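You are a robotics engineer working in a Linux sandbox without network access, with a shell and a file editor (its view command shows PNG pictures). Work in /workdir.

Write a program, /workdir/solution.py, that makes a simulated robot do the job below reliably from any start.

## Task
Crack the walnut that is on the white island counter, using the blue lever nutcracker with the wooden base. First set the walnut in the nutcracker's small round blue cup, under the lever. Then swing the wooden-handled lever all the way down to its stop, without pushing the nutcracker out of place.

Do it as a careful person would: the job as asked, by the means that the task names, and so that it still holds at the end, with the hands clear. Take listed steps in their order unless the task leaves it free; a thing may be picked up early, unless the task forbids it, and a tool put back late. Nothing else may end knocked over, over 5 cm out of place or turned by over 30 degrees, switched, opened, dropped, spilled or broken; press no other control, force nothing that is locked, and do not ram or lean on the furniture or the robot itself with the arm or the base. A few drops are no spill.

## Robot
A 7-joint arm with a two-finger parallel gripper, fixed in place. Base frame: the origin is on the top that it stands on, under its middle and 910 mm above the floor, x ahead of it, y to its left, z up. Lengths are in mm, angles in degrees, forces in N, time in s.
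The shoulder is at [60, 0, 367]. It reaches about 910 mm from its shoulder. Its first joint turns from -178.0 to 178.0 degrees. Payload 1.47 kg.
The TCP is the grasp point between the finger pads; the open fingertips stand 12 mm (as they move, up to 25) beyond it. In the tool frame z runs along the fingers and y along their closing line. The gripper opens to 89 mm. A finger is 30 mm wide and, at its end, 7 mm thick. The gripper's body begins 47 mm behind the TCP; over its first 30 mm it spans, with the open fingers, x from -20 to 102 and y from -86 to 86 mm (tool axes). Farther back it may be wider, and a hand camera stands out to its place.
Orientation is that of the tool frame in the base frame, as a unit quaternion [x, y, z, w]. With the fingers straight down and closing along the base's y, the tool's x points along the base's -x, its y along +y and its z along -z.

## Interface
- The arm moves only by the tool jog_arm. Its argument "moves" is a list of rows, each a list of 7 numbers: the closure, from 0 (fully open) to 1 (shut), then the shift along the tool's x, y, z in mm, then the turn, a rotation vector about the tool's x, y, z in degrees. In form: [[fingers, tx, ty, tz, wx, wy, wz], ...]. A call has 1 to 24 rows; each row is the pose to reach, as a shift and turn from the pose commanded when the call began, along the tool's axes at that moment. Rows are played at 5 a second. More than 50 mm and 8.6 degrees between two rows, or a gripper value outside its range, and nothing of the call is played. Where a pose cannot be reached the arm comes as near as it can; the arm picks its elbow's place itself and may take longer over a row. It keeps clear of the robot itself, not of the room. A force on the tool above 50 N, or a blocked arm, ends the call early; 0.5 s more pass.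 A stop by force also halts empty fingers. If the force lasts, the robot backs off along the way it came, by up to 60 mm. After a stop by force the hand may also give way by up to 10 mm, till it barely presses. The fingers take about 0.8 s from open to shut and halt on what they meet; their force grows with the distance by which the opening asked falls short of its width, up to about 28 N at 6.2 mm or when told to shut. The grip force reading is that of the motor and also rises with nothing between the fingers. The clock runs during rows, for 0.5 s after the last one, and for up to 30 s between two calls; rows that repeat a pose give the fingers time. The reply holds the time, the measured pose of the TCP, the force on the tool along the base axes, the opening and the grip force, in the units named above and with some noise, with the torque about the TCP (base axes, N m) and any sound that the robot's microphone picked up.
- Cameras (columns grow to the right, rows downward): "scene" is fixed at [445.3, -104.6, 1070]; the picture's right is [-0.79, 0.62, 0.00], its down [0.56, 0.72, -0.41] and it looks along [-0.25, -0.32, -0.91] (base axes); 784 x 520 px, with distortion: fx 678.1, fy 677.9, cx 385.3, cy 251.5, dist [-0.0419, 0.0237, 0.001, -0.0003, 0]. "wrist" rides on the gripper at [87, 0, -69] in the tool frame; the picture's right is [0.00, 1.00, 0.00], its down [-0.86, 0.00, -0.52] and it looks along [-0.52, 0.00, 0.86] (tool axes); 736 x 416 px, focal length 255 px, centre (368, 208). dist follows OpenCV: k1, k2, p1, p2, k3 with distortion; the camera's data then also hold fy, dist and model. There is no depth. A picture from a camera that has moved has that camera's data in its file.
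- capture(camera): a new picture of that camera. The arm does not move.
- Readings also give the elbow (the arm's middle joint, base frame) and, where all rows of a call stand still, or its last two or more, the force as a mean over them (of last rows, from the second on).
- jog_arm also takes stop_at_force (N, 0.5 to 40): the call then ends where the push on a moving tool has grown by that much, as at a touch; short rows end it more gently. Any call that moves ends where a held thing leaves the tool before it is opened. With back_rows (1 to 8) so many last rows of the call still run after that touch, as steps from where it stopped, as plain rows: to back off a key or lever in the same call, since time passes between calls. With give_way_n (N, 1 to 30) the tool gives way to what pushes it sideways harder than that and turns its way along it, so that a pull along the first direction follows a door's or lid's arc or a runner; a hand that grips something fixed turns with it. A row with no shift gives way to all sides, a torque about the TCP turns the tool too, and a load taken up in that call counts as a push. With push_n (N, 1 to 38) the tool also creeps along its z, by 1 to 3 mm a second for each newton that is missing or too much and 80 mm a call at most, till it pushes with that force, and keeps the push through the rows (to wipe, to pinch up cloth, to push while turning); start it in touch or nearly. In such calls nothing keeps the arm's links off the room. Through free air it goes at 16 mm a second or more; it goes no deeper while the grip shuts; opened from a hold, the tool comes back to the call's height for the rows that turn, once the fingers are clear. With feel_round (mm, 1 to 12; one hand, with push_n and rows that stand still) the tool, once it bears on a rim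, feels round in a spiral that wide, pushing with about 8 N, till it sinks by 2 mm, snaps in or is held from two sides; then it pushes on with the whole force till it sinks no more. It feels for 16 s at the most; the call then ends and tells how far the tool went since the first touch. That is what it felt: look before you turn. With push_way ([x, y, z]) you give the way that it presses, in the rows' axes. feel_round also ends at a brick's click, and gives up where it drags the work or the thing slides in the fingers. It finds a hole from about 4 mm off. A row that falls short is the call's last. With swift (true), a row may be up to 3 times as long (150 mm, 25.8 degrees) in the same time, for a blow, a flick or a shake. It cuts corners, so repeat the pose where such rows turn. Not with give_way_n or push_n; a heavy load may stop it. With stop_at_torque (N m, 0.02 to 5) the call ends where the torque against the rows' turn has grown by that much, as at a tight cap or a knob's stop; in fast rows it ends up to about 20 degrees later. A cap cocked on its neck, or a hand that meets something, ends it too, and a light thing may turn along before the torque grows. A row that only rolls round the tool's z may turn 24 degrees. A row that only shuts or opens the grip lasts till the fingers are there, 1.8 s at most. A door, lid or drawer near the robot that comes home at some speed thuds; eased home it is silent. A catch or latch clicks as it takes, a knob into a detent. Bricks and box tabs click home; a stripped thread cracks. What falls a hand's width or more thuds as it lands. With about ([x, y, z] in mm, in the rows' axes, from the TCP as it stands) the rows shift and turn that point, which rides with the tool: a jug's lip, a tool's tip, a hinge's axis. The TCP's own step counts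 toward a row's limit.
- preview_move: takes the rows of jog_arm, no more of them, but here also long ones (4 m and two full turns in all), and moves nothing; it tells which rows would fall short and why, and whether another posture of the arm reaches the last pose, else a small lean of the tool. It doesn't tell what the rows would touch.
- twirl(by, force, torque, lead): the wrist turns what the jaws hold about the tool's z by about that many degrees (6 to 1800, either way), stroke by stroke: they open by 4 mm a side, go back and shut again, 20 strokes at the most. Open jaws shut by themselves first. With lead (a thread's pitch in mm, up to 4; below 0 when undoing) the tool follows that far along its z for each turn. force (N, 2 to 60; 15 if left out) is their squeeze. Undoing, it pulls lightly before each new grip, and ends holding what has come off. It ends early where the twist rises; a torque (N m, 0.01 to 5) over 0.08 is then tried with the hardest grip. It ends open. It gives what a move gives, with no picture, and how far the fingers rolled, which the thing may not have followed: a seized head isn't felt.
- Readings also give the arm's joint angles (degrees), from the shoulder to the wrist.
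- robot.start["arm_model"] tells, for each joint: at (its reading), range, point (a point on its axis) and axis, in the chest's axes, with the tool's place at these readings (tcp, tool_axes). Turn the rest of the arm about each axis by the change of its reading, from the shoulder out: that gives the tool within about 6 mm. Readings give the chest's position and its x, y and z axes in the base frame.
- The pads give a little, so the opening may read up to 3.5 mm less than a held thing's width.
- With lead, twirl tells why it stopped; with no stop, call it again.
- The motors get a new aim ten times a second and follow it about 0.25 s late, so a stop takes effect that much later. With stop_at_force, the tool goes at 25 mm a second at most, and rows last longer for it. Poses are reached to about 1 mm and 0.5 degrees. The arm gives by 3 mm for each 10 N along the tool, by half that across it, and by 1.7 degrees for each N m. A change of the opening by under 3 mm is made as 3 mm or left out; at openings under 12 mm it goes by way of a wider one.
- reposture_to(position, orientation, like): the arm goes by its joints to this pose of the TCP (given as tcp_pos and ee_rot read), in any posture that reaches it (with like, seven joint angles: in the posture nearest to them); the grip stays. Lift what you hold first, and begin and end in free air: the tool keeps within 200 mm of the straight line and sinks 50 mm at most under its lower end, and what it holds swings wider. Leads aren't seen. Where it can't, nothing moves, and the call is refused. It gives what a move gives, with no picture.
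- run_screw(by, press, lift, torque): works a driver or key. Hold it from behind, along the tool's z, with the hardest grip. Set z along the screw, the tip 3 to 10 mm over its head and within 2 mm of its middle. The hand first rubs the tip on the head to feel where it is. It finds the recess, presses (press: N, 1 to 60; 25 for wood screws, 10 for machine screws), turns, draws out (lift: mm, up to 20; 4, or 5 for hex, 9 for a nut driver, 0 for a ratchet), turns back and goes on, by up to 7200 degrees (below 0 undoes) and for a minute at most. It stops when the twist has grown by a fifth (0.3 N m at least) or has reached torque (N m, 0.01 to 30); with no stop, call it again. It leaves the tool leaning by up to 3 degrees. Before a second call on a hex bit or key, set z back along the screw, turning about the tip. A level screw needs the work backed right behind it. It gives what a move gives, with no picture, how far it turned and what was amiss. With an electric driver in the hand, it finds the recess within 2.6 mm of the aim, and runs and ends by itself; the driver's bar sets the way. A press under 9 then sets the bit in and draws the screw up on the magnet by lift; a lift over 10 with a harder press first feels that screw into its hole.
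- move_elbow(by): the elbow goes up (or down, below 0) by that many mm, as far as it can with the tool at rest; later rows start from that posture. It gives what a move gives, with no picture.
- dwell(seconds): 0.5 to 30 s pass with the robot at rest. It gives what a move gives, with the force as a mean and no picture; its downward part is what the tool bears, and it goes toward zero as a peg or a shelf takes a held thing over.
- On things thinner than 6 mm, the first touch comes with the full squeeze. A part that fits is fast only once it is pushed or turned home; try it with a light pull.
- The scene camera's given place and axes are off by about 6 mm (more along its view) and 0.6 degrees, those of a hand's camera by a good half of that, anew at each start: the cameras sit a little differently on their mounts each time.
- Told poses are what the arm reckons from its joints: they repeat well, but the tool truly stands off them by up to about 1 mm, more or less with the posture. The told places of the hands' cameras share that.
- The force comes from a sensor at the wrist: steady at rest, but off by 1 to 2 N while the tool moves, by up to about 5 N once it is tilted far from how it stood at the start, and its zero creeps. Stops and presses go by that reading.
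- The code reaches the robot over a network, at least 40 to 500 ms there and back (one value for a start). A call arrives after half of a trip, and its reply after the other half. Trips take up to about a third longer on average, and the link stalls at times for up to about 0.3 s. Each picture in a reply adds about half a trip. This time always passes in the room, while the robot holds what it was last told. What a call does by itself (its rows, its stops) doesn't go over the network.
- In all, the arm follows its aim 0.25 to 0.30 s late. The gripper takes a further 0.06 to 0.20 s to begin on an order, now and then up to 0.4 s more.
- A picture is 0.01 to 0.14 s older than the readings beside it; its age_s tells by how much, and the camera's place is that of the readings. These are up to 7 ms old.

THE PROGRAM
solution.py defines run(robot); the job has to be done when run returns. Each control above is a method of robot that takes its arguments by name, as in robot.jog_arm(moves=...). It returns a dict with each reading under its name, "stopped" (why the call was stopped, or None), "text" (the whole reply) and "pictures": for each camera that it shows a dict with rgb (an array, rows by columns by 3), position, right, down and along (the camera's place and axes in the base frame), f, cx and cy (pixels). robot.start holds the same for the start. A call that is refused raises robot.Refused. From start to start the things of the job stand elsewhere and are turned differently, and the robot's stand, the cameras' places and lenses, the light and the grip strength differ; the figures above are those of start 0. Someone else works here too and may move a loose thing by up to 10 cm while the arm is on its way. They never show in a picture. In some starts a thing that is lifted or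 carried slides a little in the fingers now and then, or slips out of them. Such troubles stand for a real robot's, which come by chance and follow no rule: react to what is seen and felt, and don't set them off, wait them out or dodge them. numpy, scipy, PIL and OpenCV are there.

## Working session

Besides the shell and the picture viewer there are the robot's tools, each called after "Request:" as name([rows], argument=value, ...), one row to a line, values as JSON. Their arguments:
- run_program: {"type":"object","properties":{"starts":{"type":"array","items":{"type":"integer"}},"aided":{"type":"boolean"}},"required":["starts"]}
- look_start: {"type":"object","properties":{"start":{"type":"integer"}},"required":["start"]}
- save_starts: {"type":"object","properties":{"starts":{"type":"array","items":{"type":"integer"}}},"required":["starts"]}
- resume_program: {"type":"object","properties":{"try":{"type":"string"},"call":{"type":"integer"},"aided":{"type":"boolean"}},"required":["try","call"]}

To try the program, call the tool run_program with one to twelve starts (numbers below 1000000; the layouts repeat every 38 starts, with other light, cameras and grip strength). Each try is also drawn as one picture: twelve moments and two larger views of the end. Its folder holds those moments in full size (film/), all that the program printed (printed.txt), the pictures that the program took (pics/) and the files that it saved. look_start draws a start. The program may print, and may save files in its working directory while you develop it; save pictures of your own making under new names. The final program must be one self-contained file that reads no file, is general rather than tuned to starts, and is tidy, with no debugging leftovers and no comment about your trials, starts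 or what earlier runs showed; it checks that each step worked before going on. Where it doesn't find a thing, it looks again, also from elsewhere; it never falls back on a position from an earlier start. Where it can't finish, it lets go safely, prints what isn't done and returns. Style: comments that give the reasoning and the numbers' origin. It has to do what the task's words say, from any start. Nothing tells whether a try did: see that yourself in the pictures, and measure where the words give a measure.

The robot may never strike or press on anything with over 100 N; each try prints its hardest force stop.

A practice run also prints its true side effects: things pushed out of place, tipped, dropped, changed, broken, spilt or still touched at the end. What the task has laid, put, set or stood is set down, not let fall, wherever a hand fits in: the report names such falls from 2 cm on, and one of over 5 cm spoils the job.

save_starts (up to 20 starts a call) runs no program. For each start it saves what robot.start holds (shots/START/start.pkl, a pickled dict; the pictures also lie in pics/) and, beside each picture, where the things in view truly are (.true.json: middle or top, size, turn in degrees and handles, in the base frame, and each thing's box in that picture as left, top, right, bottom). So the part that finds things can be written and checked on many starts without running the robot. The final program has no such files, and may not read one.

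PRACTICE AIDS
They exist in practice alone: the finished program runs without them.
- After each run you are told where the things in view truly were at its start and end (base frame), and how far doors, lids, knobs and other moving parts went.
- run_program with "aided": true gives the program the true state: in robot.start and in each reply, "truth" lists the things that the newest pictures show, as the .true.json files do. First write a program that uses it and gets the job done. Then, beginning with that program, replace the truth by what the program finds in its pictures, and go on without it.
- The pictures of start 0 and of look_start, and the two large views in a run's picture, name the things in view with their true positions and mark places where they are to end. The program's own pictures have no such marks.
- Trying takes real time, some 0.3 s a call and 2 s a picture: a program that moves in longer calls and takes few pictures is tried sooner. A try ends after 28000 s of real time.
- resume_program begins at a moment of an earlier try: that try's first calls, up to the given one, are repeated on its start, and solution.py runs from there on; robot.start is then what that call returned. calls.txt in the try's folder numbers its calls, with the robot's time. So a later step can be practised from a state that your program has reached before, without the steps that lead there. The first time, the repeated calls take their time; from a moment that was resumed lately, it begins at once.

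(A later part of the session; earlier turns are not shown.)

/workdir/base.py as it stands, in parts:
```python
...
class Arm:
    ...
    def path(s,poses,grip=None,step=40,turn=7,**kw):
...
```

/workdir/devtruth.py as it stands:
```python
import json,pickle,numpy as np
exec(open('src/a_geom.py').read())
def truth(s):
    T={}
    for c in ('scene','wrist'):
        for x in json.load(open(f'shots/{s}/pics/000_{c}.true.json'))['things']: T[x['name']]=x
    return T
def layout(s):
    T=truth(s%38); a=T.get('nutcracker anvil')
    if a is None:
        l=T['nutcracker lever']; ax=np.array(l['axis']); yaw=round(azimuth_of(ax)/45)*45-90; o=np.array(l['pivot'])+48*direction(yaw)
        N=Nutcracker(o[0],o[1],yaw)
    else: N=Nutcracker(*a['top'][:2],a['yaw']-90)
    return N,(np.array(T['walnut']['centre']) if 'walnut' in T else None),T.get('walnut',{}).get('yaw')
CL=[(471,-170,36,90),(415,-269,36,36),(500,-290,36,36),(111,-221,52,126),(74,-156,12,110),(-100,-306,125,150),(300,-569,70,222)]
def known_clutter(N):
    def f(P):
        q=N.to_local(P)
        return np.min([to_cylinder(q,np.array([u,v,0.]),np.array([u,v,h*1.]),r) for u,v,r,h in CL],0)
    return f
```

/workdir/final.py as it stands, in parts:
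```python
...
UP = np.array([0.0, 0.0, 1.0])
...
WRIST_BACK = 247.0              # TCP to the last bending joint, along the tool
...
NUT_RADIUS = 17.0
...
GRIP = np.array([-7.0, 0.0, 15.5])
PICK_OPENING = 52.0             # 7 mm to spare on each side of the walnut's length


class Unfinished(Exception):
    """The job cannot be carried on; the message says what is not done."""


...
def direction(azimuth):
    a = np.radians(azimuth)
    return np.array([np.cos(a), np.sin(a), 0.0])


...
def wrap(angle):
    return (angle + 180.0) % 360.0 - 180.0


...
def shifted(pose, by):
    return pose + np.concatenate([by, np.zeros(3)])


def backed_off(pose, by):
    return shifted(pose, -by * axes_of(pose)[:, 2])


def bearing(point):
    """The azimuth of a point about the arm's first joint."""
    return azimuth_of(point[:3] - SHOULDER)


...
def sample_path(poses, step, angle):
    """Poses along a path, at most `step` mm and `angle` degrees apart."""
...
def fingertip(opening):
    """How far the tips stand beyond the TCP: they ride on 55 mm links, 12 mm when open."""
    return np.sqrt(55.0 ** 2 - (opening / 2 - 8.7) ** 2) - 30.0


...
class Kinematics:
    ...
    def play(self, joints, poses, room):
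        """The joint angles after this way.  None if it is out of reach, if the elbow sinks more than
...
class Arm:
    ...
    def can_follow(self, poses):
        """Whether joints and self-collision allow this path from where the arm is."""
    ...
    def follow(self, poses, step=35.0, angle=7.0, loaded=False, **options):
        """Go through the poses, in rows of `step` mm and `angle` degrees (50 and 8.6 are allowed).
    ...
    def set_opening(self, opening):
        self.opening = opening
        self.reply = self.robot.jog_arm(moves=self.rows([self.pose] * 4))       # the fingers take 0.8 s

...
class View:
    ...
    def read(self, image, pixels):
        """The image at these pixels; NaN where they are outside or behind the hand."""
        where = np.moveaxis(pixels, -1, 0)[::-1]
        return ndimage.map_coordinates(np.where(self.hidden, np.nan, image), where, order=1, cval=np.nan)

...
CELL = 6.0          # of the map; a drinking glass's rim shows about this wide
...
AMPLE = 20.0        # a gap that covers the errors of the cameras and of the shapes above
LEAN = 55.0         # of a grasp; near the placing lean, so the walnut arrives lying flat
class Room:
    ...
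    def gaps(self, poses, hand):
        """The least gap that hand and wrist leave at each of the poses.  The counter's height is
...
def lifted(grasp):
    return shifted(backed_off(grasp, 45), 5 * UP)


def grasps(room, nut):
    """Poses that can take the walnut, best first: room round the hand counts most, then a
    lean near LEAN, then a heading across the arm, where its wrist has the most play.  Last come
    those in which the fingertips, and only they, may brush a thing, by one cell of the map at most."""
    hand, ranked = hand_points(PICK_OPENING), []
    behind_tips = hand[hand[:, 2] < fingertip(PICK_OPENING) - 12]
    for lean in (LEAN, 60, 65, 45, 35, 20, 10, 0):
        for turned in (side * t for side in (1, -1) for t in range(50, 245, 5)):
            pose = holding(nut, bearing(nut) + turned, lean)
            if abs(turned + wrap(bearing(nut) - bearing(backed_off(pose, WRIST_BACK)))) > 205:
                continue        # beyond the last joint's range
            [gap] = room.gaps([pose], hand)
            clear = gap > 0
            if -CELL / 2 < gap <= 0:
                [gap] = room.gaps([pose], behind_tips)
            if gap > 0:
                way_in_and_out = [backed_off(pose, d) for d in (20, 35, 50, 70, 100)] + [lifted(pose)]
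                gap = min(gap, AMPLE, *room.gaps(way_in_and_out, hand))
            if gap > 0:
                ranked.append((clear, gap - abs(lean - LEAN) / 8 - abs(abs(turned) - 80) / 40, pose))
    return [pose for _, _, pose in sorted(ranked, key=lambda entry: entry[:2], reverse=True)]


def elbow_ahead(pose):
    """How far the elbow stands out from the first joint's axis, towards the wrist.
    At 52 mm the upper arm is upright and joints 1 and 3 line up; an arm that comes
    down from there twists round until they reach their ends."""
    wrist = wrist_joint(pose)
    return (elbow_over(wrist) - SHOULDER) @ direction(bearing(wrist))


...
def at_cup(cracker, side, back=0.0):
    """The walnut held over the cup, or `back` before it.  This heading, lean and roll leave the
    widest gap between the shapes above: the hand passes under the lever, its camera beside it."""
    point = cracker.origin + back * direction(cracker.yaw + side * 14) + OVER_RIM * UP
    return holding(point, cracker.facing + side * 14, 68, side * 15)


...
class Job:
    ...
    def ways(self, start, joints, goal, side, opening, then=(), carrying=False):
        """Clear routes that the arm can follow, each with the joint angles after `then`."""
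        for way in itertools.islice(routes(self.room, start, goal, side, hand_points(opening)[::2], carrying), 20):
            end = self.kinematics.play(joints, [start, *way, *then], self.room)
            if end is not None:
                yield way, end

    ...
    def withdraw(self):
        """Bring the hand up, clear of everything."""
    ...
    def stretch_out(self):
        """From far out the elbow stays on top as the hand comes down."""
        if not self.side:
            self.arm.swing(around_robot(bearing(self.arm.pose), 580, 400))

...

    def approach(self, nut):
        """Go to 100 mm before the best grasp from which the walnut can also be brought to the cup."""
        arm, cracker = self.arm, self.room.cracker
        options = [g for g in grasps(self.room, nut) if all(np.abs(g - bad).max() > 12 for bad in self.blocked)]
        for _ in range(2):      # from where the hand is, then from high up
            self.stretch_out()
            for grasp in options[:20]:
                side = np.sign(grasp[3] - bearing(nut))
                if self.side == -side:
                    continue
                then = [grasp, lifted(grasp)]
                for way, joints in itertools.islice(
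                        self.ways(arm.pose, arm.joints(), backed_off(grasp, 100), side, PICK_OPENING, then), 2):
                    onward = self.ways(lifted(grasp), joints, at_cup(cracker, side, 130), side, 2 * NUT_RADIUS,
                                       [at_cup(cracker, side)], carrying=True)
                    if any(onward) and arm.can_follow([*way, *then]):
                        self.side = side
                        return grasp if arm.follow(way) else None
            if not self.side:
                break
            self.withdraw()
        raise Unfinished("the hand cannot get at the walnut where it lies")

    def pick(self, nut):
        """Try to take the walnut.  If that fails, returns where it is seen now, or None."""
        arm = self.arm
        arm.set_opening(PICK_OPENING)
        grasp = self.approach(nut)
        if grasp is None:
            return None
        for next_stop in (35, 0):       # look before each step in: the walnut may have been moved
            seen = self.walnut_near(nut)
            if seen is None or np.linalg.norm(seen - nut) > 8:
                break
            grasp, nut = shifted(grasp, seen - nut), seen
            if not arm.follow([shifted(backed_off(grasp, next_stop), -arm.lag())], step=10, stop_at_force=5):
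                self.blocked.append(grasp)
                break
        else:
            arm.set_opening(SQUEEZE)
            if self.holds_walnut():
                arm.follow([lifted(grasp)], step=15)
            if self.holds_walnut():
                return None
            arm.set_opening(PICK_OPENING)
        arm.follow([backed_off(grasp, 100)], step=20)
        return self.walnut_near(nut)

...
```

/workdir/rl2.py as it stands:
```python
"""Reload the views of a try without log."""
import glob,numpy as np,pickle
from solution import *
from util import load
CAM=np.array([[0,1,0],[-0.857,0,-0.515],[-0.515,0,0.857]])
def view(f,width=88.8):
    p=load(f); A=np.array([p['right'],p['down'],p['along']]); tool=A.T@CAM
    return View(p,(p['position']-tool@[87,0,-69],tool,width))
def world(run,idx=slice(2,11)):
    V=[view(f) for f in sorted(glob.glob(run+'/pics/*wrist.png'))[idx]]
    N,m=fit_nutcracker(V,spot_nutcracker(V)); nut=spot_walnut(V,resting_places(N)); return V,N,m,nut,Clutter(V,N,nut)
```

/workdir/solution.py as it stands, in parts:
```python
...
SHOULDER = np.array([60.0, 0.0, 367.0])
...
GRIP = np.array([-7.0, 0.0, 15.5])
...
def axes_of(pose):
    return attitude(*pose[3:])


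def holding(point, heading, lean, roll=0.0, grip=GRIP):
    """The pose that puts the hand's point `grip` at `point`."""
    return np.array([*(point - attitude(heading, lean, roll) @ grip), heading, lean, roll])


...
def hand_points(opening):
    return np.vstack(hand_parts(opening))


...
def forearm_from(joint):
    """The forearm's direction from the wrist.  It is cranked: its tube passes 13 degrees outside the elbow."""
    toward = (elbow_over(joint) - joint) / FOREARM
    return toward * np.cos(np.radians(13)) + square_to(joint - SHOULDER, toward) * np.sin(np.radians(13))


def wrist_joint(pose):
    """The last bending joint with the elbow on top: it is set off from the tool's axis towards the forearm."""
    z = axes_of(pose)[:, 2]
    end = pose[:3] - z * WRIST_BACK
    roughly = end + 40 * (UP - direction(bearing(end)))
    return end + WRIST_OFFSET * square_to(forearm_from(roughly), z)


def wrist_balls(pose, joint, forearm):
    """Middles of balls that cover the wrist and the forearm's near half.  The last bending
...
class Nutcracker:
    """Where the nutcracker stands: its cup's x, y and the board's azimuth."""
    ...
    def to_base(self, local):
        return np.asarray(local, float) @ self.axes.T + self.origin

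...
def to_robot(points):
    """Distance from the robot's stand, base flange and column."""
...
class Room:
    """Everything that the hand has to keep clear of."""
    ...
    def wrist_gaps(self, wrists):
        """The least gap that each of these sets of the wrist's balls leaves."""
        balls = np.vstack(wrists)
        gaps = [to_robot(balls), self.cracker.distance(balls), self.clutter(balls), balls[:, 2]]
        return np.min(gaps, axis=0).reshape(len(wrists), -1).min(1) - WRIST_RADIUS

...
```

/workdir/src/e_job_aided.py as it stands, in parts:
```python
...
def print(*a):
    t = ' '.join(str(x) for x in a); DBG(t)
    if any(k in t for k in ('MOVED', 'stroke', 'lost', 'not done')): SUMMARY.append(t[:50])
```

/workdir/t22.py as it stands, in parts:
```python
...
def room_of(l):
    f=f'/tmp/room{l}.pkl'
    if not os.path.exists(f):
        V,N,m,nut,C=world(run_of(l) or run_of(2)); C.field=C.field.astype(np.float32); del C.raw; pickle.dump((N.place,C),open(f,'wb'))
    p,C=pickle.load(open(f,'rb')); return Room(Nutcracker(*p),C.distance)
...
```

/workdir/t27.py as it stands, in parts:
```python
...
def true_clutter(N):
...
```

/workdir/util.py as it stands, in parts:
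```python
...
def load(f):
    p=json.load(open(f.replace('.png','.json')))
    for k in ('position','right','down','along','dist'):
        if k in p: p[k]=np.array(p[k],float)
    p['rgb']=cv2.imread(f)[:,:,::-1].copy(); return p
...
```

Request:
run_program(starts=[100,101,102,103,104,105,106,107,108,109,110,111])

```text
start 100: the program ran to its end; ended at 148 s after 77 calls; force stops 0; side effects: none; picture: runs/036_start100/film.png
truly, at the start (base frame, mm): walnut middle [86.0, -190.0, 15.0], turned -15.0 degrees; nutcracker anvil top [446.0, -403.0, 32.0], turned -135.0 degrees; nutcracker lever middle [406.0, -364.0, 204.0], turned to -0.0 degrees (shut 0.0, open 55.0); batter jug middle [518.0, -188.0, 63.0], turned -105.0 degrees; canister lid middle [636.0, 212.0, 202.0], turned -45.0 degrees; waffle iron lid middle [733.0, -257.0, 92.0], turned to -0.0 degrees (shut 0.0, open 102.0)
truly, at the end (base frame, mm): nutcracker anvil top [446.0, -403.0, 32.0], turned -135.0 degrees; nutcracker lever middle [406.0, -364.0, 204.0], turned to -0.0 degrees (shut 0.0, open 55.0); nutcracker middle [398.0, -355.0, 51.0], turned -135.0 degrees; batter jug middle [518.0, -188.0, 63.0], turned -105.0 degrees
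truly, parts that move: nutcracker lever turns from 0 (shut) to 55 (open) degrees: -0 at the start, -0 to 55 on the way, -0 at the end; waffle iron lid turns from 0 (shut) to 102 (open) degrees: -0 at the start, -0 to -0 on the way, -0 at the end; citrus press lever turns from 0 (shut) to 55 (open) degrees: -0 at the start, -0 to -0 on the way, -0 at the end; cookie mold drawer slides from 0 (shut) to 316 (open) mm: 0 at the start, 0 to 0 on the way, 0 at the end; napkin drawer slides from 0 (shut) to 316 (open) mm: 0 at the start, 0 to 0 on the way, 0 at the end; ramekin drawer slides from 0 (shut) to 316 (open) mm: 0 at the start, 0 to 0 on the way, 0 at the end; waffle iron switch turns from 0 (shut) to 44 (open) degrees: -0 at the start, -0 to -0 on the way, -0 at the end
131.4 heard: thud
The walnut is cracked: the lever has been down to its stop.

start 101: the program ran to its end; ended at 79 s after 41 calls; force stops 0; side effects: nutcracker lever was not taken as far as it goes; picture: runs/036_start101/film.png
truly, at the start (base frame, mm): walnut middle [159.0, -59.0, 15.0], turned -164.0 degrees; nutcracker anvil top [481.0, -438.0, 32.0], turned -135.0 degrees; nutcracker lever middle [442.0, -399.0, 204.0], turned to -0.0 degrees (shut 0.0, open 55.0)
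truly, at the end (base frame, mm): walnut middle [166.0, 16.0, 15.0], turned -168.0 degrees; nutcracker anvil top [481.0, -438.0, 32.0], turned -135.0 degrees; nutcracker lever middle [442.0, -399.0, 204.0], turned to -0.0 degrees (shut 0.0, open 55.0); batter jug middle [554.0, -224.0, 63.0], turned -105.0 degrees; nutcracker middle [433.0, -391.0, 51.0], turned -135.0 degrees; waffle iron lid middle [768.0, -292.0, 92.0], turned to -0.0 degrees (shut 0.0, open 102.0); waffle iron middle [768.0, -292.0, 37.0], turned -45.0 degrees
truly, parts that move: nutcracker lever turns from 0 (shut) to 55 (open) degrees: -0 at the start, -0 to -0 on the way, -0 at the end; citrus press lever turns from 0 (shut) to 55 (open) degrees: -0 at the start, -0 to -0 on the way, -0 at the end; cookie mold drawer slides from 0 (shut) to 316 (open) mm: 0 at the start, 0 to 0 on the way, 0 at the end; napkin drawer slides from 0 (shut) to 316 (open) mm: 0 at the start, 0 to 0 on the way, 0 at the end; waffle iron lid turns from 0 (shut) to 102 (open) degrees: -0 at the start, -0 to -0 on the way, -0 at the end
Not done, the walnut is not cracked: the hand cannot get at the walnut where it lies.

start 102: the program ran to its end; ended at 259 s after 132 calls; force stops 0; side effects: none; picture: runs/036_start102/film.png
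truly, at the start (base frame, mm): walnut middle [233.0, -112.0, 15.0], turned -113.0 degrees; nutcracker anvil top [445.0, -403.0, 32.0], turned -135.0 degrees; nutcracker lever middle [406.0, -364.0, 204.0], turned to -0.0 degrees (shut 0.0, open 55.0)
truly, at the end (base frame, mm): nutcracker anvil top [446.0, -403.0, 32.0], turned -135.0 degrees; nutcracker lever middle [406.0, -364.0, 204.0], turned to -0.0 degrees (shut 0.0, open 55.0); nutcracker middle [398.0, -355.0, 51.0], turned -135.0 degrees; batter jug middle [518.0, -188.0, 63.0], turned -105.0 degrees
truly, parts that move: nutcracker lever turns from 0 (shut) to 55 (open) degrees: -0 at the start, -0 to 55 on the way, -0 at the end; waffle iron lid turns from 0 (shut) to 102 (open) degrees: -0 at the start, -0 to -0 on the way, -0 at the end; citrus press lever turns from 0 (shut) to 55 (open) degrees: -0 at the start, -0 to -0 on the way, -0 at the end; napkin drawer slides from 0 (shut) to 316 (open) mm: 0 at the start, 0 to 0 on the way, 0 at the end; cookie mold drawer slides from 0 (shut) to 316 (open) mm: 0 at the start, 0 to 0 on the way, 0 at the end; waffle iron switch turns from 0 (shut) to 44 (open) degrees: -0 at the start, -0 to -0 on the way, -0 at the end
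242.1 heard: thud
The walnut is cracked: the lever has been down to its stop.

start 103: the program ran to its end; ended at 141 s after 76 calls; force stops 0; side effects: none; picture: runs/036_start103/film.png
truly, at the start (base frame, mm): walnut middle [203.0, -367.0, 15.0], turned -33.0 degrees; nutcracker anvil top [481.0, -438.0, 32.0], turned -135.0 degrees; nutcracker lever middle [442.0, -399.0, 204.0], turned to -0.0 degrees (shut 0.0, open 55.0)
truly, at the end (base frame, mm): nutcracker anvil top [481.0, -438.0, 32.0], turned -135.0 degrees; nutcracker lever middle [442.0, -399.0, 204.0], turned to -0.0 degrees (shut 0.0, open 55.0); nutcracker middle [433.0, -391.0, 51.0], turned -135.0 degrees; batter jug middle [554.0, -224.0, 63.0], turned -105.0 degrees
truly, parts that move: nutcracker lever turns from 0 (shut) to 55 (open) degrees: -0 at the start, -0 to 55 on the way, -0 at the end; citrus press lever turns from 0 (shut) to 55 (open) degrees: -0 at the start, -0 to -0 on the way, -0 at the end; napkin drawer slides from 0 (shut) to 316 (open) mm: 0 at the start, 0 to 0 on the way, 0 at the end; cookie mold drawer slides from 0 (shut) to 316 (open) mm: 0 at the start, 0 to 0 on the way, 0 at the end; waffle iron switch turns from 0 (shut) to 44 (open) degrees: -0 at the start, -0 to -0 on the way, -0 at the end; waffle iron lid turns from 0 (shut) to 102 (open) degrees: -0 at the start, -0 to -0 on the way, -0 at the end
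The walnut is cracked: the lever has been down to its stop.

start 104: the program ran to its end; ended at 151 s after 77 calls; force stops 0; side effects: none; picture: runs/036_start104/film.png
truly, at the start (base frame, mm): walnut middle [104.0, -242.0, 15.0], turned -88.0 degrees; nutcracker anvil top [446.0, -403.0, 32.0], turned -135.0 degrees; nutcracker lever middle [406.0, -364.0, 204.0], turned to -0.0 degrees (shut 0.0, open 55.0); nutcracker middle [398.0, -355.0, 51.0], turned -135.0 degrees; batter jug middle [518.0, -188.0, 63.0], turned -105.0 degrees
truly, at the end (base frame, mm): nutcracker anvil top [446.0, -403.0, 32.0], turned -135.0 degrees; nutcracker lever middle [406.0, -364.0, 204.0], turned to -0.0 degrees (shut 0.0, open 55.0); nutcracker middle [398.0, -355.0, 51.0], turned -135.0 degrees; batter jug middle [518.0, -188.0, 63.0], turned -105.0 degrees
truly, parts that move: nutcracker lever turns from 0 (shut) to 55 (open) degrees: -0 at the start, -0 to 55 on the way, -0 at the end; waffle iron lid turns from 0 (shut) to 102 (open) degrees: -0 at the start, -0 to -0 on the way, -0 at the end; citrus press lever turns from 0 (shut) to 55 (open) degrees: -0 at the start, -0 to -0 on the way, -0 at the end; cookie mold drawer slides from 0 (shut) to 316 (open) mm: 0 at the start, 0 to 0 on the way, 0 at the end; napkin drawer slides from 0 (shut) to 316 (open) mm: 0 at the start, 0 to 0 on the way, 0 at the end; ramekin drawer slides from 0 (shut) to 316 (open) mm: 0 at the start, 0 to 0 on the way, 0 at the end; waffle iron switch turns from 0 (shut) to 44 (open) degrees: -0 at the start, -0 to -0 on the way, -0 at the end
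134.4 heard: thud
The walnut is cracked: the lever has been down to its stop.

start 105: the program ran to its end; ended at 152 s after 77 calls; force stops 0; side effects: none; picture: runs/036_start105/film.png
truly, at the start (base frame, mm): walnut middle [201.0, -247.0, 15.0], turned -156.0 degrees; nutcracker anvil top [481.0, -438.0, 32.0], turned -135.0 degrees; nutcracker lever middle [442.0, -399.0, 204.0], turned to -0.0 degrees (shut 0.0, open 55.0)
truly, at the end (base frame, mm): nutcracker anvil top [481.0, -438.0, 32.0], turned -135.0 degrees; nutcracker lever middle [442.0, -399.0, 204.0], turned to -0.0 degrees (shut 0.0, open 55.0); nutcracker middle [433.0, -391.0, 51.0], turned -135.0 degrees; batter jug middle [554.0, -224.0, 63.0], turned -105.0 degrees
truly, parts that move: nutcracker lever turns from 0 (shut) to 55 (open) degrees: -0 at the start, -0 to 55 on the way, -0 at the end; citrus press lever turns from 0 (shut) to 55 (open) degrees: -0 at the start, -0 to -0 on the way, -0 at the end; cookie mold drawer slides from 0 (shut) to 316 (open) mm: 0 at the start, 0 to 0 on the way, 0 at the end; napkin drawer slides from 0 (shut) to 316 (open) mm: 0 at the start, 0 to 0 on the way, 0 at the end; waffle iron switch turns from 0 (shut) to 44 (open) degrees: -0 at the start, -0 to -0 on the way, -0 at the end; waffle iron lid turns from 0 (shut) to 102 (open) degrees: -0 at the start, -0 to -0 on the way, -0 at the end
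134.9 heard: thud
The walnut is cracked: the lever has been down to its stop.

start 106: the program ran to its end; ended at 222 s after 115 calls; force stops 0; side effects: none; picture: runs/036_start106/film.png
truly, at the start (base frame, mm): walnut middle [304.0, -117.0, 15.0], turned -104.0 degrees; nutcracker anvil top [481.0, -438.0, 32.0], turned -135.0 degrees; nutcracker lever middle [442.0, -399.0, 204.0], turned to -0.0 degrees (shut 0.0, open 55.0)
truly, at the end (base frame, mm): nutcracker anvil top [481.0, -438.0, 32.0], turned -135.0 degrees; nutcracker lever middle [442.0, -399.0, 204.0], turned to -0.0 degrees (shut 0.0, open 55.0); nutcracker middle [433.0, -391.0, 51.0], turned -135.0 degrees; batter jug middle [554.0, -224.0, 63.0], turned -105.0 degrees
truly, parts that move: nutcracker lever turns from 0 (shut) to 55 (open) degrees: -0 at the start, -0 to 55 on the way, -0 at the end; citrus press lever turns from 0 (shut) to 55 (open) degrees: -0 at the start, -0 to -0 on the way, -0 at the end; cookie mold drawer slides from 0 (shut) to 316 (open) mm: 0 at the start, 0 to 0 on the way, 0 at the end; napkin drawer slides from 0 (shut) to 316 (open) mm: 0 at the start, 0 to 0 on the way, 0 at the end; waffle iron switch turns from 0 (shut) to 44 (open) degrees: -0 at the start, -0 to -0 on the way, -0 at the end; waffle iron lid turns from 0 (shut) to 102 (open) degrees: -0 at the start, -0 to -0 on the way, -0 at the end
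204.6 heard: thud
The walnut is cracked: the lever has been down to its stop.

start 107: the program ran to its end; ended at 166 s after 85 calls; force stops 0; side effects: none; picture: runs/036_start107/film.png
truly, at the start (base frame, mm): walnut middle [286.0, -148.0, 15.0], turned -122.0 degrees; nutcracker anvil top [446.0, -403.0, 32.0], turned -135.0 degrees; nutcracker lever middle [406.0, -364.0, 204.0], turned to -0.0 degrees (shut 0.0, open 55.0)
truly, at the end (base frame, mm): nutcracker anvil top [446.0, -403.0, 32.0], turned -135.0 degrees; nutcracker lever middle [406.0, -364.0, 204.0], turned to -0.0 degrees (shut 0.0, open 55.0); nutcracker middle [398.0, -355.0, 51.0], turned -135.0 degrees; batter jug middle [518.0, -188.0, 63.0], turned -105.0 degrees
truly, parts that move: nutcracker lever turns from 0 (shut) to 55 (open) degrees: -0 at the start, -0 to 55 on the way, -0 at the end; waffle iron lid turns from 0 (shut) to 102 (open) degrees: -0 at the start, -0 to -0 on the way, -0 at the end; citrus press lever turns from 0 (shut) to 55 (open) degrees: -0 at the start, -0 to -0 on the way, -0 at the end; napkin drawer slides from 0 (shut) to 316 (open) mm: 0 at the start, 0 to 0 on the way, 0 at the end; cookie mold drawer slides from 0 (shut) to 316 (open) mm: 0 at the start, 0 to 0 on the way, 0 at the end; waffle iron switch turns from 0 (shut) to 44 (open) degrees: -0 at the start, -0 to -0 on the way, -0 at the end
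148.9 heard: thud
The walnut is cracked: the lever has been down to its stop.

start 108: the program ran to its end; ended at 152 s after 77 calls; force stops 0; side effects: none; picture: runs/036_start108/film.png
truly, at the start (base frame, mm): walnut middle [93.0, -170.0, 15.0], turned -145.0 degrees; nutcracker anvil top [481.0, -438.0, 32.0], turned -135.0 degrees; nutcracker lever middle [442.0, -399.0, 204.0], turned to -0.0 degrees (shut 0.0, open 55.0)
truly, at the end (base frame, mm): nutcracker anvil top [481.0, -438.0, 32.0], turned -135.0 degrees; nutcracker lever middle [442.0, -399.0, 204.0], turned to -0.0 degrees (shut 0.0, open 55.0); nutcracker middle [433.0, -391.0, 51.0], turned -135.0 degrees; batter jug middle [554.0, -224.0, 63.0], turned -105.0 degrees
truly, parts that move: nutcracker lever turns from 0 (shut) to 55 (open) degrees: -0 at the start, -0 to 55 on the way, -0 at the end; citrus press lever turns from 0 (shut) to 55 (open) degrees: -0 at the start, -0 to -0 on the way, -0 at the end; cookie mold drawer slides from 0 (shut) to 316 (open) mm: 0 at the start, 0 to 0 on the way, 0 at the end; ramekin drawer slides from 0 (shut) to 316 (open) mm: 0 at the start, 0 to 0 on the way, 0 at the end; napkin drawer slides from 0 (shut) to 316 (open) mm: 0 at the start, 0 to 0 on the way, 0 at the end; waffle iron switch turns from 0 (shut) to 44 (open) degrees: -0 at the start, -0 to -0 on the way, -0 at the end; waffle iron lid turns from 0 (shut) to 102 (open) degrees: -0 at the start, -0 to -0 on the way, -0 at the end
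134.8 heard: thud
The walnut is cracked: the lever has been down to its stop.

start 109: the program ran to its end; ended at 247 s after 119 calls; force stops 0; side effects: none; picture: runs/036_start109/film.png
truly, at the start (base frame, mm): walnut middle [165.0, -24.0, 15.0], turned 171.0 degrees; nutcracker anvil top [445.0, -403.0, 32.0], turned -135.0 degrees; nutcracker lever middle [406.0, -364.0, 204.0], turned to -0.0 degrees (shut 0.0, open 55.0); batter jug middle [518.0, -188.0, 63.0], turned -105.0 degrees
truly, at the end (base frame, mm): nutcracker anvil top [446.0, -403.0, 32.0], turned -135.0 degrees; nutcracker lever middle [406.0, -364.0, 204.0], turned to -0.0 degrees (shut 0.0, open 55.0); nutcracker middle [398.0, -355.0, 51.0], turned -135.0 degrees; batter jug middle [518.0, -188.0, 63.0], turned -105.0 degrees
truly, parts that move: nutcracker lever turns from 0 (shut) to 55 (open) degrees: -0 at the start, -0 to 55 on the way, -0 at the end; waffle iron lid turns from 0 (shut) to 102 (open) degrees: -0 at the start, -0 to -0 on the way, -0 at the end; citrus press lever turns from 0 (shut) to 55 (open) degrees: -0 at the start, -0 to -0 on the way, -0 at the end; napkin drawer slides from 0 (shut) to 316 (open) mm: 0 at the start, 0 to 0 on the way, 0 at the end; cookie mold drawer slides from 0 (shut) to 316 (open) mm: 0 at the start, 0 to 0 on the way, 0 at the end; waffle iron switch turns from 0 (shut) to 44 (open) degrees: -0 at the start, -0 to -0 on the way, -0 at the end
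77.2 stopped in row 17: the held thing left the tool; the commanded pose is now the measured one
229.2 heard: thud
The walnut is cracked: the lever has been down to its stop.

start 110: the program ran to its end; ended at 143 s after 77 calls; force stops 0; side effects: none; picture: runs/036_start110/film.png
truly, at the start (base frame, mm): walnut middle [61.0, -191.0, 15.0], turned 111.0 degrees; nutcracker anvil top [446.0, -403.0, 32.0], turned -135.0 degrees; nutcracker lever middle [406.0, -364.0, 204.0], turned to -0.0 degrees (shut 0.0, open 55.0)
truly, at the end (base frame, mm): nutcracker anvil top [446.0, -403.0, 32.0], turned -135.0 degrees; nutcracker lever middle [406.0, -364.0, 204.0], turned to -0.0 degrees (shut 0.0, open 55.0); nutcracker middle [398.0, -355.0, 51.0], turned -135.0 degrees; batter jug middle [518.0, -188.0, 63.0], turned -105.0 degrees
truly, parts that move: nutcracker lever turns from 0 (shut) to 55 (open) degrees: -0 at the start, -0 to 55 on the way, -0 at the end; waffle iron lid turns from 0 (shut) to 102 (open) degrees: -0 at the start, -0 to -0 on the way, -0 at the end; citrus press lever turns from 0 (shut) to 55 (open) degrees: -0 at the start, -0 to -0 on the way, -0 at the end; cookie mold drawer slides from 0 (shut) to 316 (open) mm: 0 at the start, 0 to 0 on the way, 0 at the end; napkin drawer slides from 0 (shut) to 316 (open) mm: 0 at the start, 0 to 0 on the way, 0 at the end; ramekin drawer slides from 0 (shut) to 316 (open) mm: 0 at the start, 0 to 0 on the way, 0 at the end; waffle iron switch turns from 0 (shut) to 44 (open) degrees: -0 at the start, -0 to -0 on the way, -0 at the end
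126.5 heard: thud
The walnut is cracked: the lever has been down to its stop.

start 111: the program ran to its end; ended at 168 s after 77 calls; force stops 0; side effects: none; picture: runs/036_start111/film.png
truly, at the start (base frame, mm): walnut middle [180.0, -193.0, 15.0], turned -1.0 degrees; nutcracker anvil top [481.0, -438.0, 32.0], turned -135.0 degrees; nutcracker lever middle [442.0, -399.0, 204.0], turned to -0.0 degrees (shut 0.0, open 55.0)
truly, at the end (base frame, mm): nutcracker anvil top [481.0, -438.0, 32.0], turned -135.0 degrees; nutcracker lever middle [442.0, -399.0, 204.0], turned to -0.0 degrees (shut 0.0, open 55.0); nutcracker middle [433.0, -391.0, 51.0], turned -135.0 degrees; batter jug middle [554.0, -224.0, 63.0], turned -105.0 degrees
truly, parts that move: nutcracker lever turns from 0 (shut) to 55 (open) degrees: -0 at the start, -0 to 55 on the way, -0 at the end; citrus press lever turns from 0 (shut) to 55 (open) degrees: -0 at the start, -0 to -0 on the way, -0 at the end; cookie mold drawer slides from 0 (shut) to 316 (open) mm: 0 at the start, 0 to 0 on the way, 0 at the end; napkin drawer slides from 0 (shut) to 316 (open) mm: 0 at the start, 0 to 0 on the way, 0 at the end; ramekin drawer slides from 0 (shut) to 316 (open) mm: 0 at the start, 0 to 0 on the way, 0 at the end; waffle iron switch turns from 0 (shut) to 44 (open) degrees: -0 at the start, -0 to -0 on the way, -0 at the end; waffle iron lid turns from 0 (shut) to 102 (open) degrees: -0 at the start, -0 to -0 on the way, -0 at the end
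148.8 heard: thud
The walnut is cracked: the lever has been down to its stop.
```

```bash
cd /workdir && cp final.py solution.py && tail -32 runs/036_start100/calls.txt; cat runs/036_start101/calls.txt | tail -16; ls runs/036_start101/pics | tail
```

```text
46 79.0 s jog_arm
47 80.7 s jog_arm
48 80.8 s capture
49 82.9 s jog_arm
50 84.6 s preview_move
51 90.2 s jog_arm
52 95.7 s jog_arm
53 95.8 s capture
54 99.1 s jog_arm
55 101.0 s jog_arm
56 102.8 s jog_arm
57 104.6 s jog_arm
58 106.5 s jog_arm
59 108.3 s jog_arm
60 110.1 s jog_arm
61 111.7 s jog_arm
62 115.9 s jog_arm
63 119.1 s jog_arm
64 121.0 s jog_arm
65 122.8 s jog_arm
66 124.7 s jog_arm
67 126.5 s jog_arm
68 128.3 s jog_arm
69 131.4 s jog_arm
70 134.0 s jog_arm
71 137.8 s jog_arm
72 137.9 s capture
73 138.2 s preview_move
74 143.7 s jog_arm
75 144.5 s jog_arm
76 147.1 s jog_arm
77 148.0 s reposture_to
26 43.5 s jog_arm
27 45.4 s preview_move
28 50.9 s jog_arm
29 54.8 s jog_arm
30 55.0 s capture
31 58.4 s jog_arm
32 58.6 s capture
33 60.2 s jog_arm
34 60.4 s capture
35 62.1 s jog_arm
36 64.4 s preview_move
37 70.0 s jog_arm
38 72.8 s jog_arm
39 75.5 s jog_arm
40 77.3 s reposture_to
41 79.0 s jog_arm
024_wrist.json
024_wrist.png
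027_wrist.json
027_wrist.png
039_wrist.json
039_wrist.png
042_wrist.json
042_wrist.png
044_wrist.json
044_wrist.png
```

View /workdir/runs/036_start101/film.png

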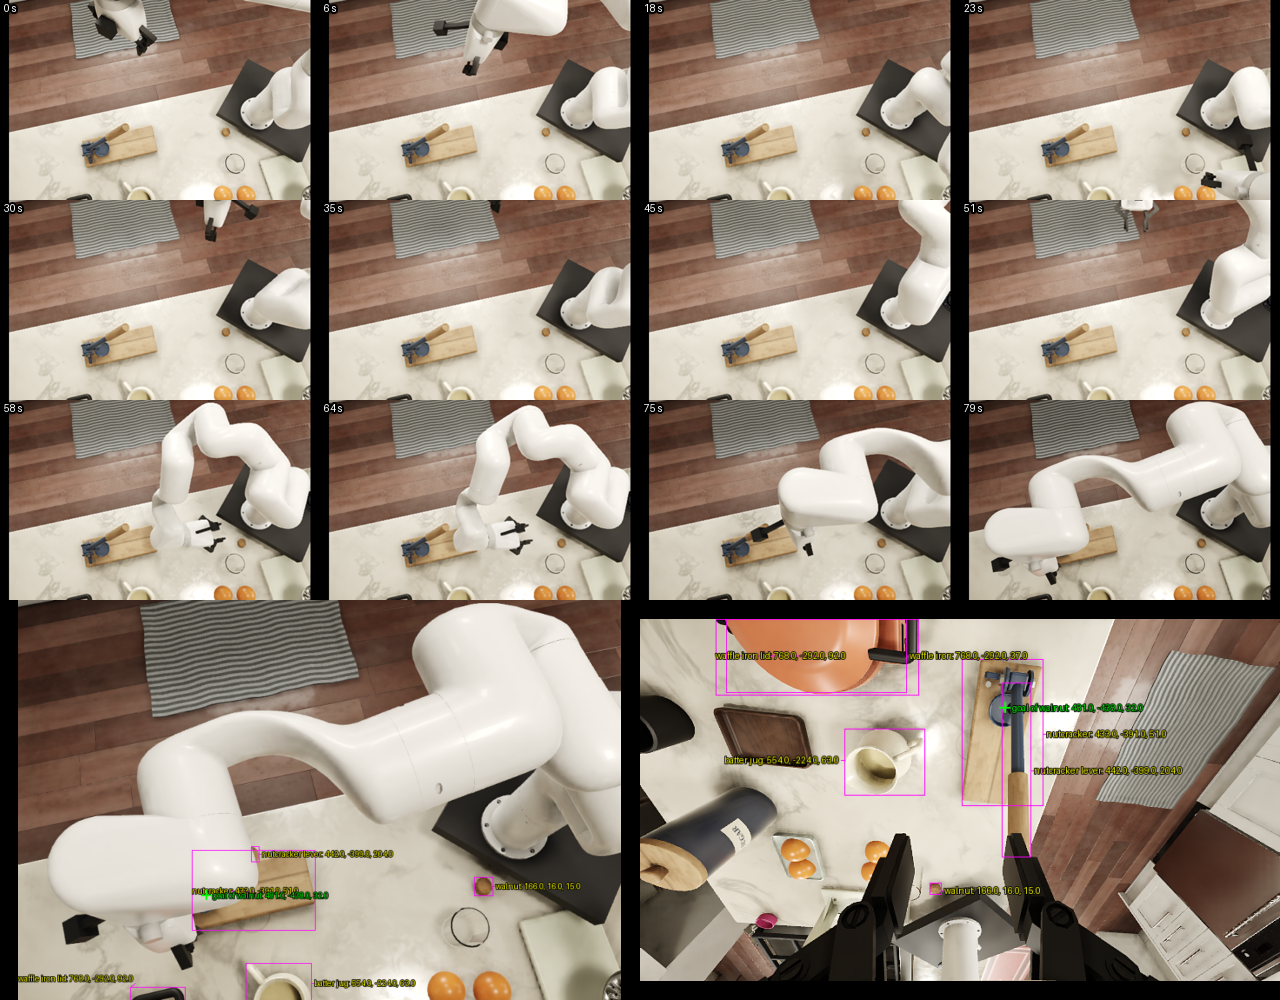

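```bash
cd /workdir && export OMP_NUM_THREADS=1 && cat > t37.py <<'EOF'
import sys,pickle,os,numpy as np
from solution import *
from rl2 import world
from t27 import true_clutter
from devtruth import layout
if not os.path.exists('/tmp/room101.pkl'):
    V,N,m,nut,C=world('runs/036_start101'); C.field=C.field.astype(np.float32); pickle.dump((N.place,C),open('/tmp/room101.pkl','wb')); print(N.place,nut)
p,C=pickle.load(open('/tmp/room101.pkl','rb')); R=Room(Nutcracker(*p),C.distance); N=R.cracker; tc=true_clutter(N)
def search(w,opening=52,grip=GRIP):
    hand=hand_points(opening)[::2]; out=[]
    for lean in (0,10,20,30,40,50,60,70):
        for tilt in range(0,360,10):          # heading of the lean
            for roll in range(-90,91,10):
                p=holding(w,tilt,lean,roll,grip=grip); A=axes_of(p); P=hand@A.T+p[:3]
                z=P[:,2].min()
                if z<2: continue
                r=to_robot(P).min()
                if r<0: continue
                c=R.clutter(P).min()
                if c<0: continue
                j=wrist_joint(p); wg=R.wrist_gaps([wrist_balls(p,j,forearm_from(j))])[0]
                out.append((min(r,c/2*1.5,wg-10,5*z),tilt,lean,roll,round(r),round(c),round(tc(P).min()),round(wg),round(z,1),round(np.linalg.norm(j-SHOULDER))))
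    return sorted(out,reverse=True)
if __name__=='__main__':
    print('glass',N.to_base([471,-170,0]).round())
    for w in eval(sys.argv[1]):
        o=search(np.array([*w,15.])); print(w,len(o))
        for x in o[:8]: print('    %.1f'%x[0],x[1:])
EOF
python3 -c "import t37"; (python3 t37.py "[(166,16),(166,40),(190,20)]" > /tmp/a.txt &); python3 t37.py "[(158,25),(185,40),(180,60)]"; sleep 5; cat /tmp/a.txt
```

```text
[ 480.7958953  -439.53630742  134.95122946] [158.01529643 -59.83020143  15.        ]
glass [268.  14.   0.]
(158, 25) 0
(185, 40) 121
    10.0 (280, 10, -90, 10, 14, 14, 57, np.float64(2.7), 185)
    8.5 (290, 10, -80, 9, 15, 16, 50, np.float64(2.7), 191)
    7.8 (290, 10, -90, 8, 12, 11, 50, np.float64(2.7), 192)
    7.2 (300, 10, -70, 7, 16, 18, 43, np.float64(3.0), 195)
    6.0 (310, 10, -60, 6, 15, 19, 36, np.float64(3.4), 197)
    5.4 (300, 10, -80, 5, 13, 13, 44, np.float64(2.7), 196)
    5.0 (320, 10, -50, 5, 14, 21, 28, np.float64(3.9), 196)
    4.3 (330, 10, -40, 4, 11, 22, 20, np.float64(4.4), 194)
(180, 60) 174
    9.5 (350, 0, -30, 10, 13, 14, 49, np.float64(8.3), 235)
    9.5 (330, 0, -50, 10, 13, 14, 49, np.float64(8.3), 235)
    9.5 (320, 0, -60, 10, 13, 14, 49, np.float64(8.3), 235)
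    9.5 (310, 0, -70, 10, 13, 14, 49, np.float64(8.3), 235)
    9.5 (70, 0, 50, 10, 13, 14, 49, np.float64(8.3), 235)
    9.5 (40, 0, 20, 10, 13, 14, 49, np.float64(8.3), 235)
    9.5 (340, 0, -40, 10, 13, 14, 49, np.float64(8.3), 235)
    9.5 (300, 0, -80, 10, 13, 14, 49, np.float64(8.3), 235)
glass [268.  14.   0.]
(166, 16) 2
    1.1 (160, 20, 10, 1, 2, 3, 11, np.float64(4.0), 144)
    0.3 (170, 20, 20, 3, 0, 3, 20, np.float64(2.3), 143)
(166, 40) 26
    3.0 (290, 10, -70, 3, 4, 14, 34, np.float64(3.0), 182)
    2.2 (280, 10, -80, 6, 3, 11, 40, np.float64(2.7), 177)
    1.9 (220, 30, 10, 5, 2, -1, 50, np.float64(2.4), 190)
    0.8 (270, 10, -90, 9, 1, 8, 46, np.float64(2.7), 169)
    0.6 (210, 30, 10, 7, 1, -3, 47, np.float64(2.4), 191)
    0.5 (340, 0, -30, 0, 3, 8, 28, np.float64(8.3), 216)
    0.5 (330, 0, -40, 0, 3, 8, 28, np.float64(8.3), 216)
    0.5 (320, 0, -50, 0, 3, 8, 28, np.float64(8.3), 216)
(190, 20) 85
    7.2 (310, 10, -70, 7, 10, 11, 30, np.float64(3.0), 197)
    5.8 (300, 10, -80, 9, 8, 9, 38, np.float64(2.7), 198)
    5.3 (320, 10, -60, 5, 11, 13, 22, np.float64(3.4), 195)
    4.4 (290, 10, -90, 10, 6, 7, 45, np.float64(2.7), 196)
    2.7 (60, 10, 30, 5, 4, 9, 22, np.float64(4.3), 195)
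    2.7 (330, 10, -50, 3, 10, 14, 15, np.float64(3.9), 193)
    2.6 (70, 10, 40, 7, 3, 8, 30, np.float64(3.6), 196)
    2.5 (300, 10, -90, 4, 3, 3, 38, np.float64(2.7), 198)
```

```bash
cd /workdir && export OMP_NUM_THREADS=1 && cat > t38.py <<'EOF'
import sys
from t37 import *
def clear(p,hand):
    P=hand@axes_of(p).T+p[:3]; z=P[:,2].min()
    if z<2: return -9,0
    r=to_robot(P).min()
    if r<-3: return -9,0
    c=R.clutter(P).min()
    if c<-3: return -9,0
    j=wrist_joint(p); wg=R.wrist_gaps([wrist_balls(p,j,forearm_from(j))])[0]
    return min(r,c*.75,wg-10,5*z),np.linalg.norm(j-SHOULDER)
def pinch(w,opening,grip):
    hand=hand_points(opening)[::2]; out=[(-9,0,0,0,0)]
    for lean in (20,30,40,50,55,60,65,70):
        for h in range(90,240,5):
            for roll in (-30,-15,0,15,30):
                g,d=clear(holding(w,h,lean,roll,grip=grip),hand)
                if g>-9 and d>200: out.append((g,h,lean,roll,d))
    return max(out)
def sweep(w):
    hand=hand_points(0)[::2]; out=[(-9,0,0,0,0,0)]
    for phi in (-90,-70,-50):
      for lean in (0,10,20,30,40,50):
        for h in range(0,360,15):
            for roll in range(-90,91,15):
                p=holding(w-32*direction(phi),h,lean,roll,grip=fingertip(0)*UP); P=hand@axes_of(p).T+p[:3]
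                if np.linalg.norm(P-w,axis=1).min()<19: continue
                if axes_of(p)[:,2]@direction(phi)<-0.45: continue
                g,d=clear(p,hand)
                if g>-9 and d>200:
                    g=min(g,*[clear(shifted(p,s*direction(phi)),hand)[0] for s in (20,40,60)]); out.append((g,phi,h,lean,roll,d))
    return max(out)
for w in eval(sys.argv[1]):
    w=np.array([*w,15.])
    print(w[:2],'now %3d %4d %2d %3d %3d'%pinch(w,52,GRIP),'| tips %3d %4d %2d %3d %3d'%pinch(w,42,np.array([-7,0,fingertip(34)-3])),'| top %3d %4d %2d %3d %3d'%pinch(w+[0,0,5],42,np.array([-7,0,fingertip(34)-5])),'| sweep %3d %4d %4d %2d %3d %3d'%sweep(w),flush=True)
EOF
(python3 t38.py "[(166,16),(166,30),(166,45),(166,60),(155,15),(155,35)]" > /tmp/a.txt &); python3 t38.py "[(185,16),(185,30),(185,45),(185,60),(200,15),(200,40)]"; sleep 8; cat /tmp/a.txt
```

```text
[185.  16.] now   1  100 65   0 301 | tips   5  100 70   0 324 | top   4  100 70   0 320 | sweep  -1  -70  255 40  60 235
[185.  30.] now  -2   95 65   0 288 | tips   2   95 70   0 310 | top   1   95 70   0 306 | sweep   1  -90  240 40  60 262
[185.  45.] now  -9    0  0   0   0 | tips   1  205 30  30 210 | top   2  235 30  30 200 | sweep   3  -90  240 30  60 224
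[185.  60.] now  -1  235 40   0 255 | tips   3  230 30  30 211 | top   3  230 30  30 209 | sweep   2  -90  240 30  60 234
[200.  15.] now  -9    0  0   0   0 | tips   0   90 65 -15 297 | top   2   95 70 -30 321 | sweep   0  -90  270 50 -90 279
[200.  40.] now  -9    0  0   0   0 | tips  -2  235 40 -30 259 | top  -3  235 50 -30 302 | sweep   4  -90  270 30 -90 214
[166.  16.] now  -1  110 65   0 302 | tips   2  110 70   0 326 | top   3  110 70 -30 321 | sweep   0  -90  255 50  30 277
[166.  30.] now  -9    0  0   0   0 | tips  -1  235 40  15 226 | top   4  235 40  30 224 | sweep   2  -50  240 40  60 232
[166.  45.] now  -4  235 50   0 280 | tips   1  225 40  15 238 | top   3  235 40  30 232 | sweep   5  -70  240 30  60 203
[166.  60.] now  -1  200 40   0 246 | tips   7  210 30  30 200 | top   4  210 40  30 247 | sweep   3  -90  240 30  60 221
[155.  15.] now  -9    0  0   0   0 | tips   0  225 40  15 216 | top   5  115 70 -30 321 | sweep   0  -90  240 50  45 281
[155.  35.] now   0  215 40   0 226 | tips   3  225 40  15 225 | top   6  215 40  30 226 | sweep   2  -90  240 40  60 246
```

```bash
cd /workdir && export OMP_NUM_THREADS=1 && cp final.py final_v2.py && python3 - <<'EOF'
s=open('final.py').read()
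def rep(a,b):
    global s
    assert s.count(a)==1,(s.count(a),a)
    s=s.replace(a,b)
rep('''PICK_OPENING = 52.0             # 7 mm to spare on each side of the walnut's length
''','''PICK_OPENING = 52.0             # 7 mm to spare on each side of the walnut's length

# Where it lies too tight for that, it is pinched nearer the tips, with 3 mm to spare.
PINCH = np.array([-9.0, 0.0, 20.0])
PINCH_OPENING = 44.0
''')
a=s.index('def grasps(room, nut):'); b=s.index('def elbow_ahead')
s=s[:a]+'''def grasps(room, nut, opening):
    """Poses that can take the walnut, best first: room round the hand counts most, then a lean
    near LEAN, no roll, and a heading across the arm, where its wrist has the most play.  Last come
    pinches in which the fingertips, and only they, may brush a thing, by one cell of the map at most."""
    pinch, hand, ranked = opening == PINCH_OPENING, hand_points(opening), []
    behind_tips = hand[hand[:, 2] < fingertip(opening) - 12]
    for lean, roll in itertools.product((LEAN, 60, 65, 70, 45, 35, 20, 10, 0), range(-30, 31, 15) if pinch else [0]):
        for turned in (side * t for side in (1, -1) for t in range(50, 245, 5)):
            pose = holding(nut, bearing(nut) + turned, lean, roll, PINCH if pinch else GRIP)
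            if abs(turned - roll + wrap(bearing(nut) - bearing(backed_off(pose, WRIST_BACK)))) > 205:
                continue        # beyond the last joint's range
            [gap] = room.gaps([pose], hand)
            clear = gap > 0
            if pinch and -CELL / 2 < gap <= 0:
                [gap] = room.gaps([pose], behind_tips)
            if gap > 0:
                way_in_and_out = [backed_off(pose, d) for d in (20, 35, 50, 70, 100)] + [lifted(pose)]
                gap = min(gap, AMPLE, *room.gaps(way_in_and_out, hand))
            if gap > 0:
                awkward = abs(lean - LEAN) / 8 + abs(roll) / 15 + abs(abs(turned) - 80) / 40
                ranked.append((clear, gap - awkward, pose))
    return [pose for _, _, pose in sorted(ranked, key=lambda entry: entry[:2], reverse=True)]


'''+s[b:]
a=s.index('    def approach(self, nut):'); b=s.index('        for next_stop in (35, 0):')
s=s[:a]+'''    def way_to_walnut(self, nut, options):
        """The best of these grasps from which the walnut can also be brought to the cup, with its
        side and the way to 100 mm before it; None if there is none."""
        arm, cracker = self.arm, self.room.cracker
        for grasp in options[:20]:
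            side = np.sign(grasp[3] - bearing(nut))
            if self.side == -side:
                continue
            then = [grasp, lifted(grasp)]
            for way, joints in itertools.islice(
                    self.ways(arm.pose, arm.joints(), backed_off(grasp, 100), side, arm.opening, then), 2):
                onward = self.ways(lifted(grasp), joints, at_cup(cracker, side, 130), side, 2 * NUT_RADIUS,
                                   [at_cup(cracker, side)], carrying=True)
                if any(onward) and arm.can_follow([*way, *then]):
                    return grasp, side, way
        return None

    def approach(self, nut):
        """Open the fingers and go before a grasp.  Returns it, or None if the arm was stopped."""
        for opening in (PICK_OPENING, PINCH_OPENING):
            options = [grasp for grasp in grasps(self.room, nut, opening)
                       if all(np.abs(grasp - bad).max() > 12 for bad in self.blocked)]
            while options:      # from where the hand is, then from high up
                self.arm.set_opening(opening)
                self.stretch_out()
                plan = self.way_to_walnut(nut, options)
                if plan:
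                    grasp, self.side, way = plan
                    return grasp if self.arm.follow(way) else None
                if not self.side:
                    break
                self.withdraw()
        raise Unfinished("the hand cannot get at the walnut where it lies")

    def pick(self, nut):
        """Try to take the walnut.  If that fails, returns where it is seen now, or None."""
        arm, grasp = self.arm, self.approach(nut)
        if grasp is None:
            return None
        opening = arm.opening
'''+s[b:]
rep('''            arm.set_opening(PICK_OPENING)
        arm.follow([backed_off''','''            arm.set_opening(opening)
        arm.follow([backed_off''')
open('solution.py','w').write(s)
EOF
cat > t39.py <<'EOF'
from t27 import *
import time
l=sys.argv[1]
if l in ('87','101'): p,C=pickle.load(open(f'/tmp/room{l}.pkl','rb')); R=Room(Nutcracker(*p),C.distance)
else: R=room_of(int(l))
N=R.cracker; tc=true_clutter(N)
for y in eval(sys.argv[2]):
    line=''
    for x in (156,166,180,195,210):
        w=np.array([x,y,15.])
        if tc(w[None])[0]<19: line+='%34s'%'.'; continue
        j=Job.__new__(Job); j.arm=A(bearing(R.cracker.origin)-54); j.kinematics=K; j.side=0; j.blocked=[]; j.room=R; t=time.time()
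        try:
            g=j.approach(w); H=hand_points(j.arm.opening); P=np.vstack([H@axes_of(q).T+q[:3] for q in [backed_off(g,d) for d in range(0,100,10)]+sample_path([g,lifted(g)],10,5)])
            line+='%d %4d/%2d/%3d m%2d t%2d r%2d %3ds |'%(j.arm.opening,g[3]-bearing(w),g[4],g[5],R.gaps([g],H)[0],tc(P).min(),to_robot(P).min(),time.time()-t)
        except Unfinished: line+='%27s %3ds |'%('FAIL %d'%len(grasps(R,w,44)),time.time()-t)
    print('%4d'%y,line,flush=True)
EOF
(timeout 570 python3 t39.py 101 "(0,30,55)" > /tmp/a.txt 2>&1 &); timeout 570 python3 t39.py 101 "(16,42)"; sleep 5; cat /tmp/a.txt
```

```text
  16 44  105/70/-15 m 0 t 0 r 2  13s |44  100/70/-15 m 2 t 2 r 2  12s |44   95/70/-15 m 1 t 4 r 5  13s |44   90/65/-15 m 1 t 0 r 1  11s |                     FAIL 0  16s |
  42 44  190/35/ 30 m 4 t11 r17  20s |44 -160/35/ 15 m 1 t 0 r 9  30s |52 -185/20/  0 m 0 t-1 r 0   8s |52 -125/45/  0 m 0 t 2 r 0  10s |44 -105/55/ 15 m 0 t 0 r 0  19s |
   0 52  120/70/  0 m 1 t 0 r 2   6s |52  115/70/  0 m 2 t 4 r 2   6s |52  110/70/  0 m 2 t 6 r 5   4s |44  100/60/  0 m 1 t 6 r 0  12s |44   70/35/ 30 m-1 t-2 r 2  16s |
```

```bash
sleep 60; cat /tmp/a.txt; pgrep -af t39
```

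```text
   0 52  120/70/  0 m 1 t 0 r 2   6s |52  115/70/  0 m 2 t 4 r 2   6s |52  110/70/  0 m 2 t 6 r 5   4s |44  100/60/  0 m 1 t 6 r 0  12s |44   70/35/ 30 m-1 t-2 r 2  16s |
  30 44  200/35/ 30 m 4 t 7 r 8  31s |44 -145/35/ 30 m 2 t 5 r 6  43s |44   85/70/-15 m 0 t-3 r 0  13s |44 -115/55/  0 m 0 t 5 r 0  20s |                     FAIL 1  29s |
9915 timeout 570 python3 t39.py 101 (0,30,55)
```

```bash
cd /workdir && sed -n 1,45p runs/036_start101/calls.txt | tr '\n' ';'
```

```text
1 3.6 s jog_arm;2 4.7 s reposture_to;3 5.8 s jog_arm;4 6.0 s capture;5 9.0 s jog_arm;6 9.1 s capture;7 11.3 s jog_arm;8 11.5 s capture;9 13.5 s jog_arm;10 13.7 s capture;11 15.7 s jog_arm;12 15.9 s capture;13 17.9 s jog_arm;14 18.1 s capture;15 23.1 s jog_arm;16 23.3 s capture;17 25.3 s jog_arm;18 25.4 s capture;19 27.5 s jog_arm;20 27.6 s capture;21 29.8 s jog_arm;22 29.9 s capture;23 35.1 s jog_arm;24 36.4 s reposture_to;25 40.2 s jog_arm;26 43.5 s jog_arm;27 45.4 s preview_move;28 50.9 s jog_arm;29 54.8 s jog_arm;30 55.0 s capture;31 58.4 s jog_arm;32 58.6 s capture;33 60.2 s jog_arm;34 60.4 s capture;35 62.1 s jog_arm;36 64.4 s preview_move;37 70.0 s jog_arm;38 72.8 s jog_arm;39 75.5 s jog_arm;40 77.3 s reposture_to;41 79.0 s jog_arm;
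```

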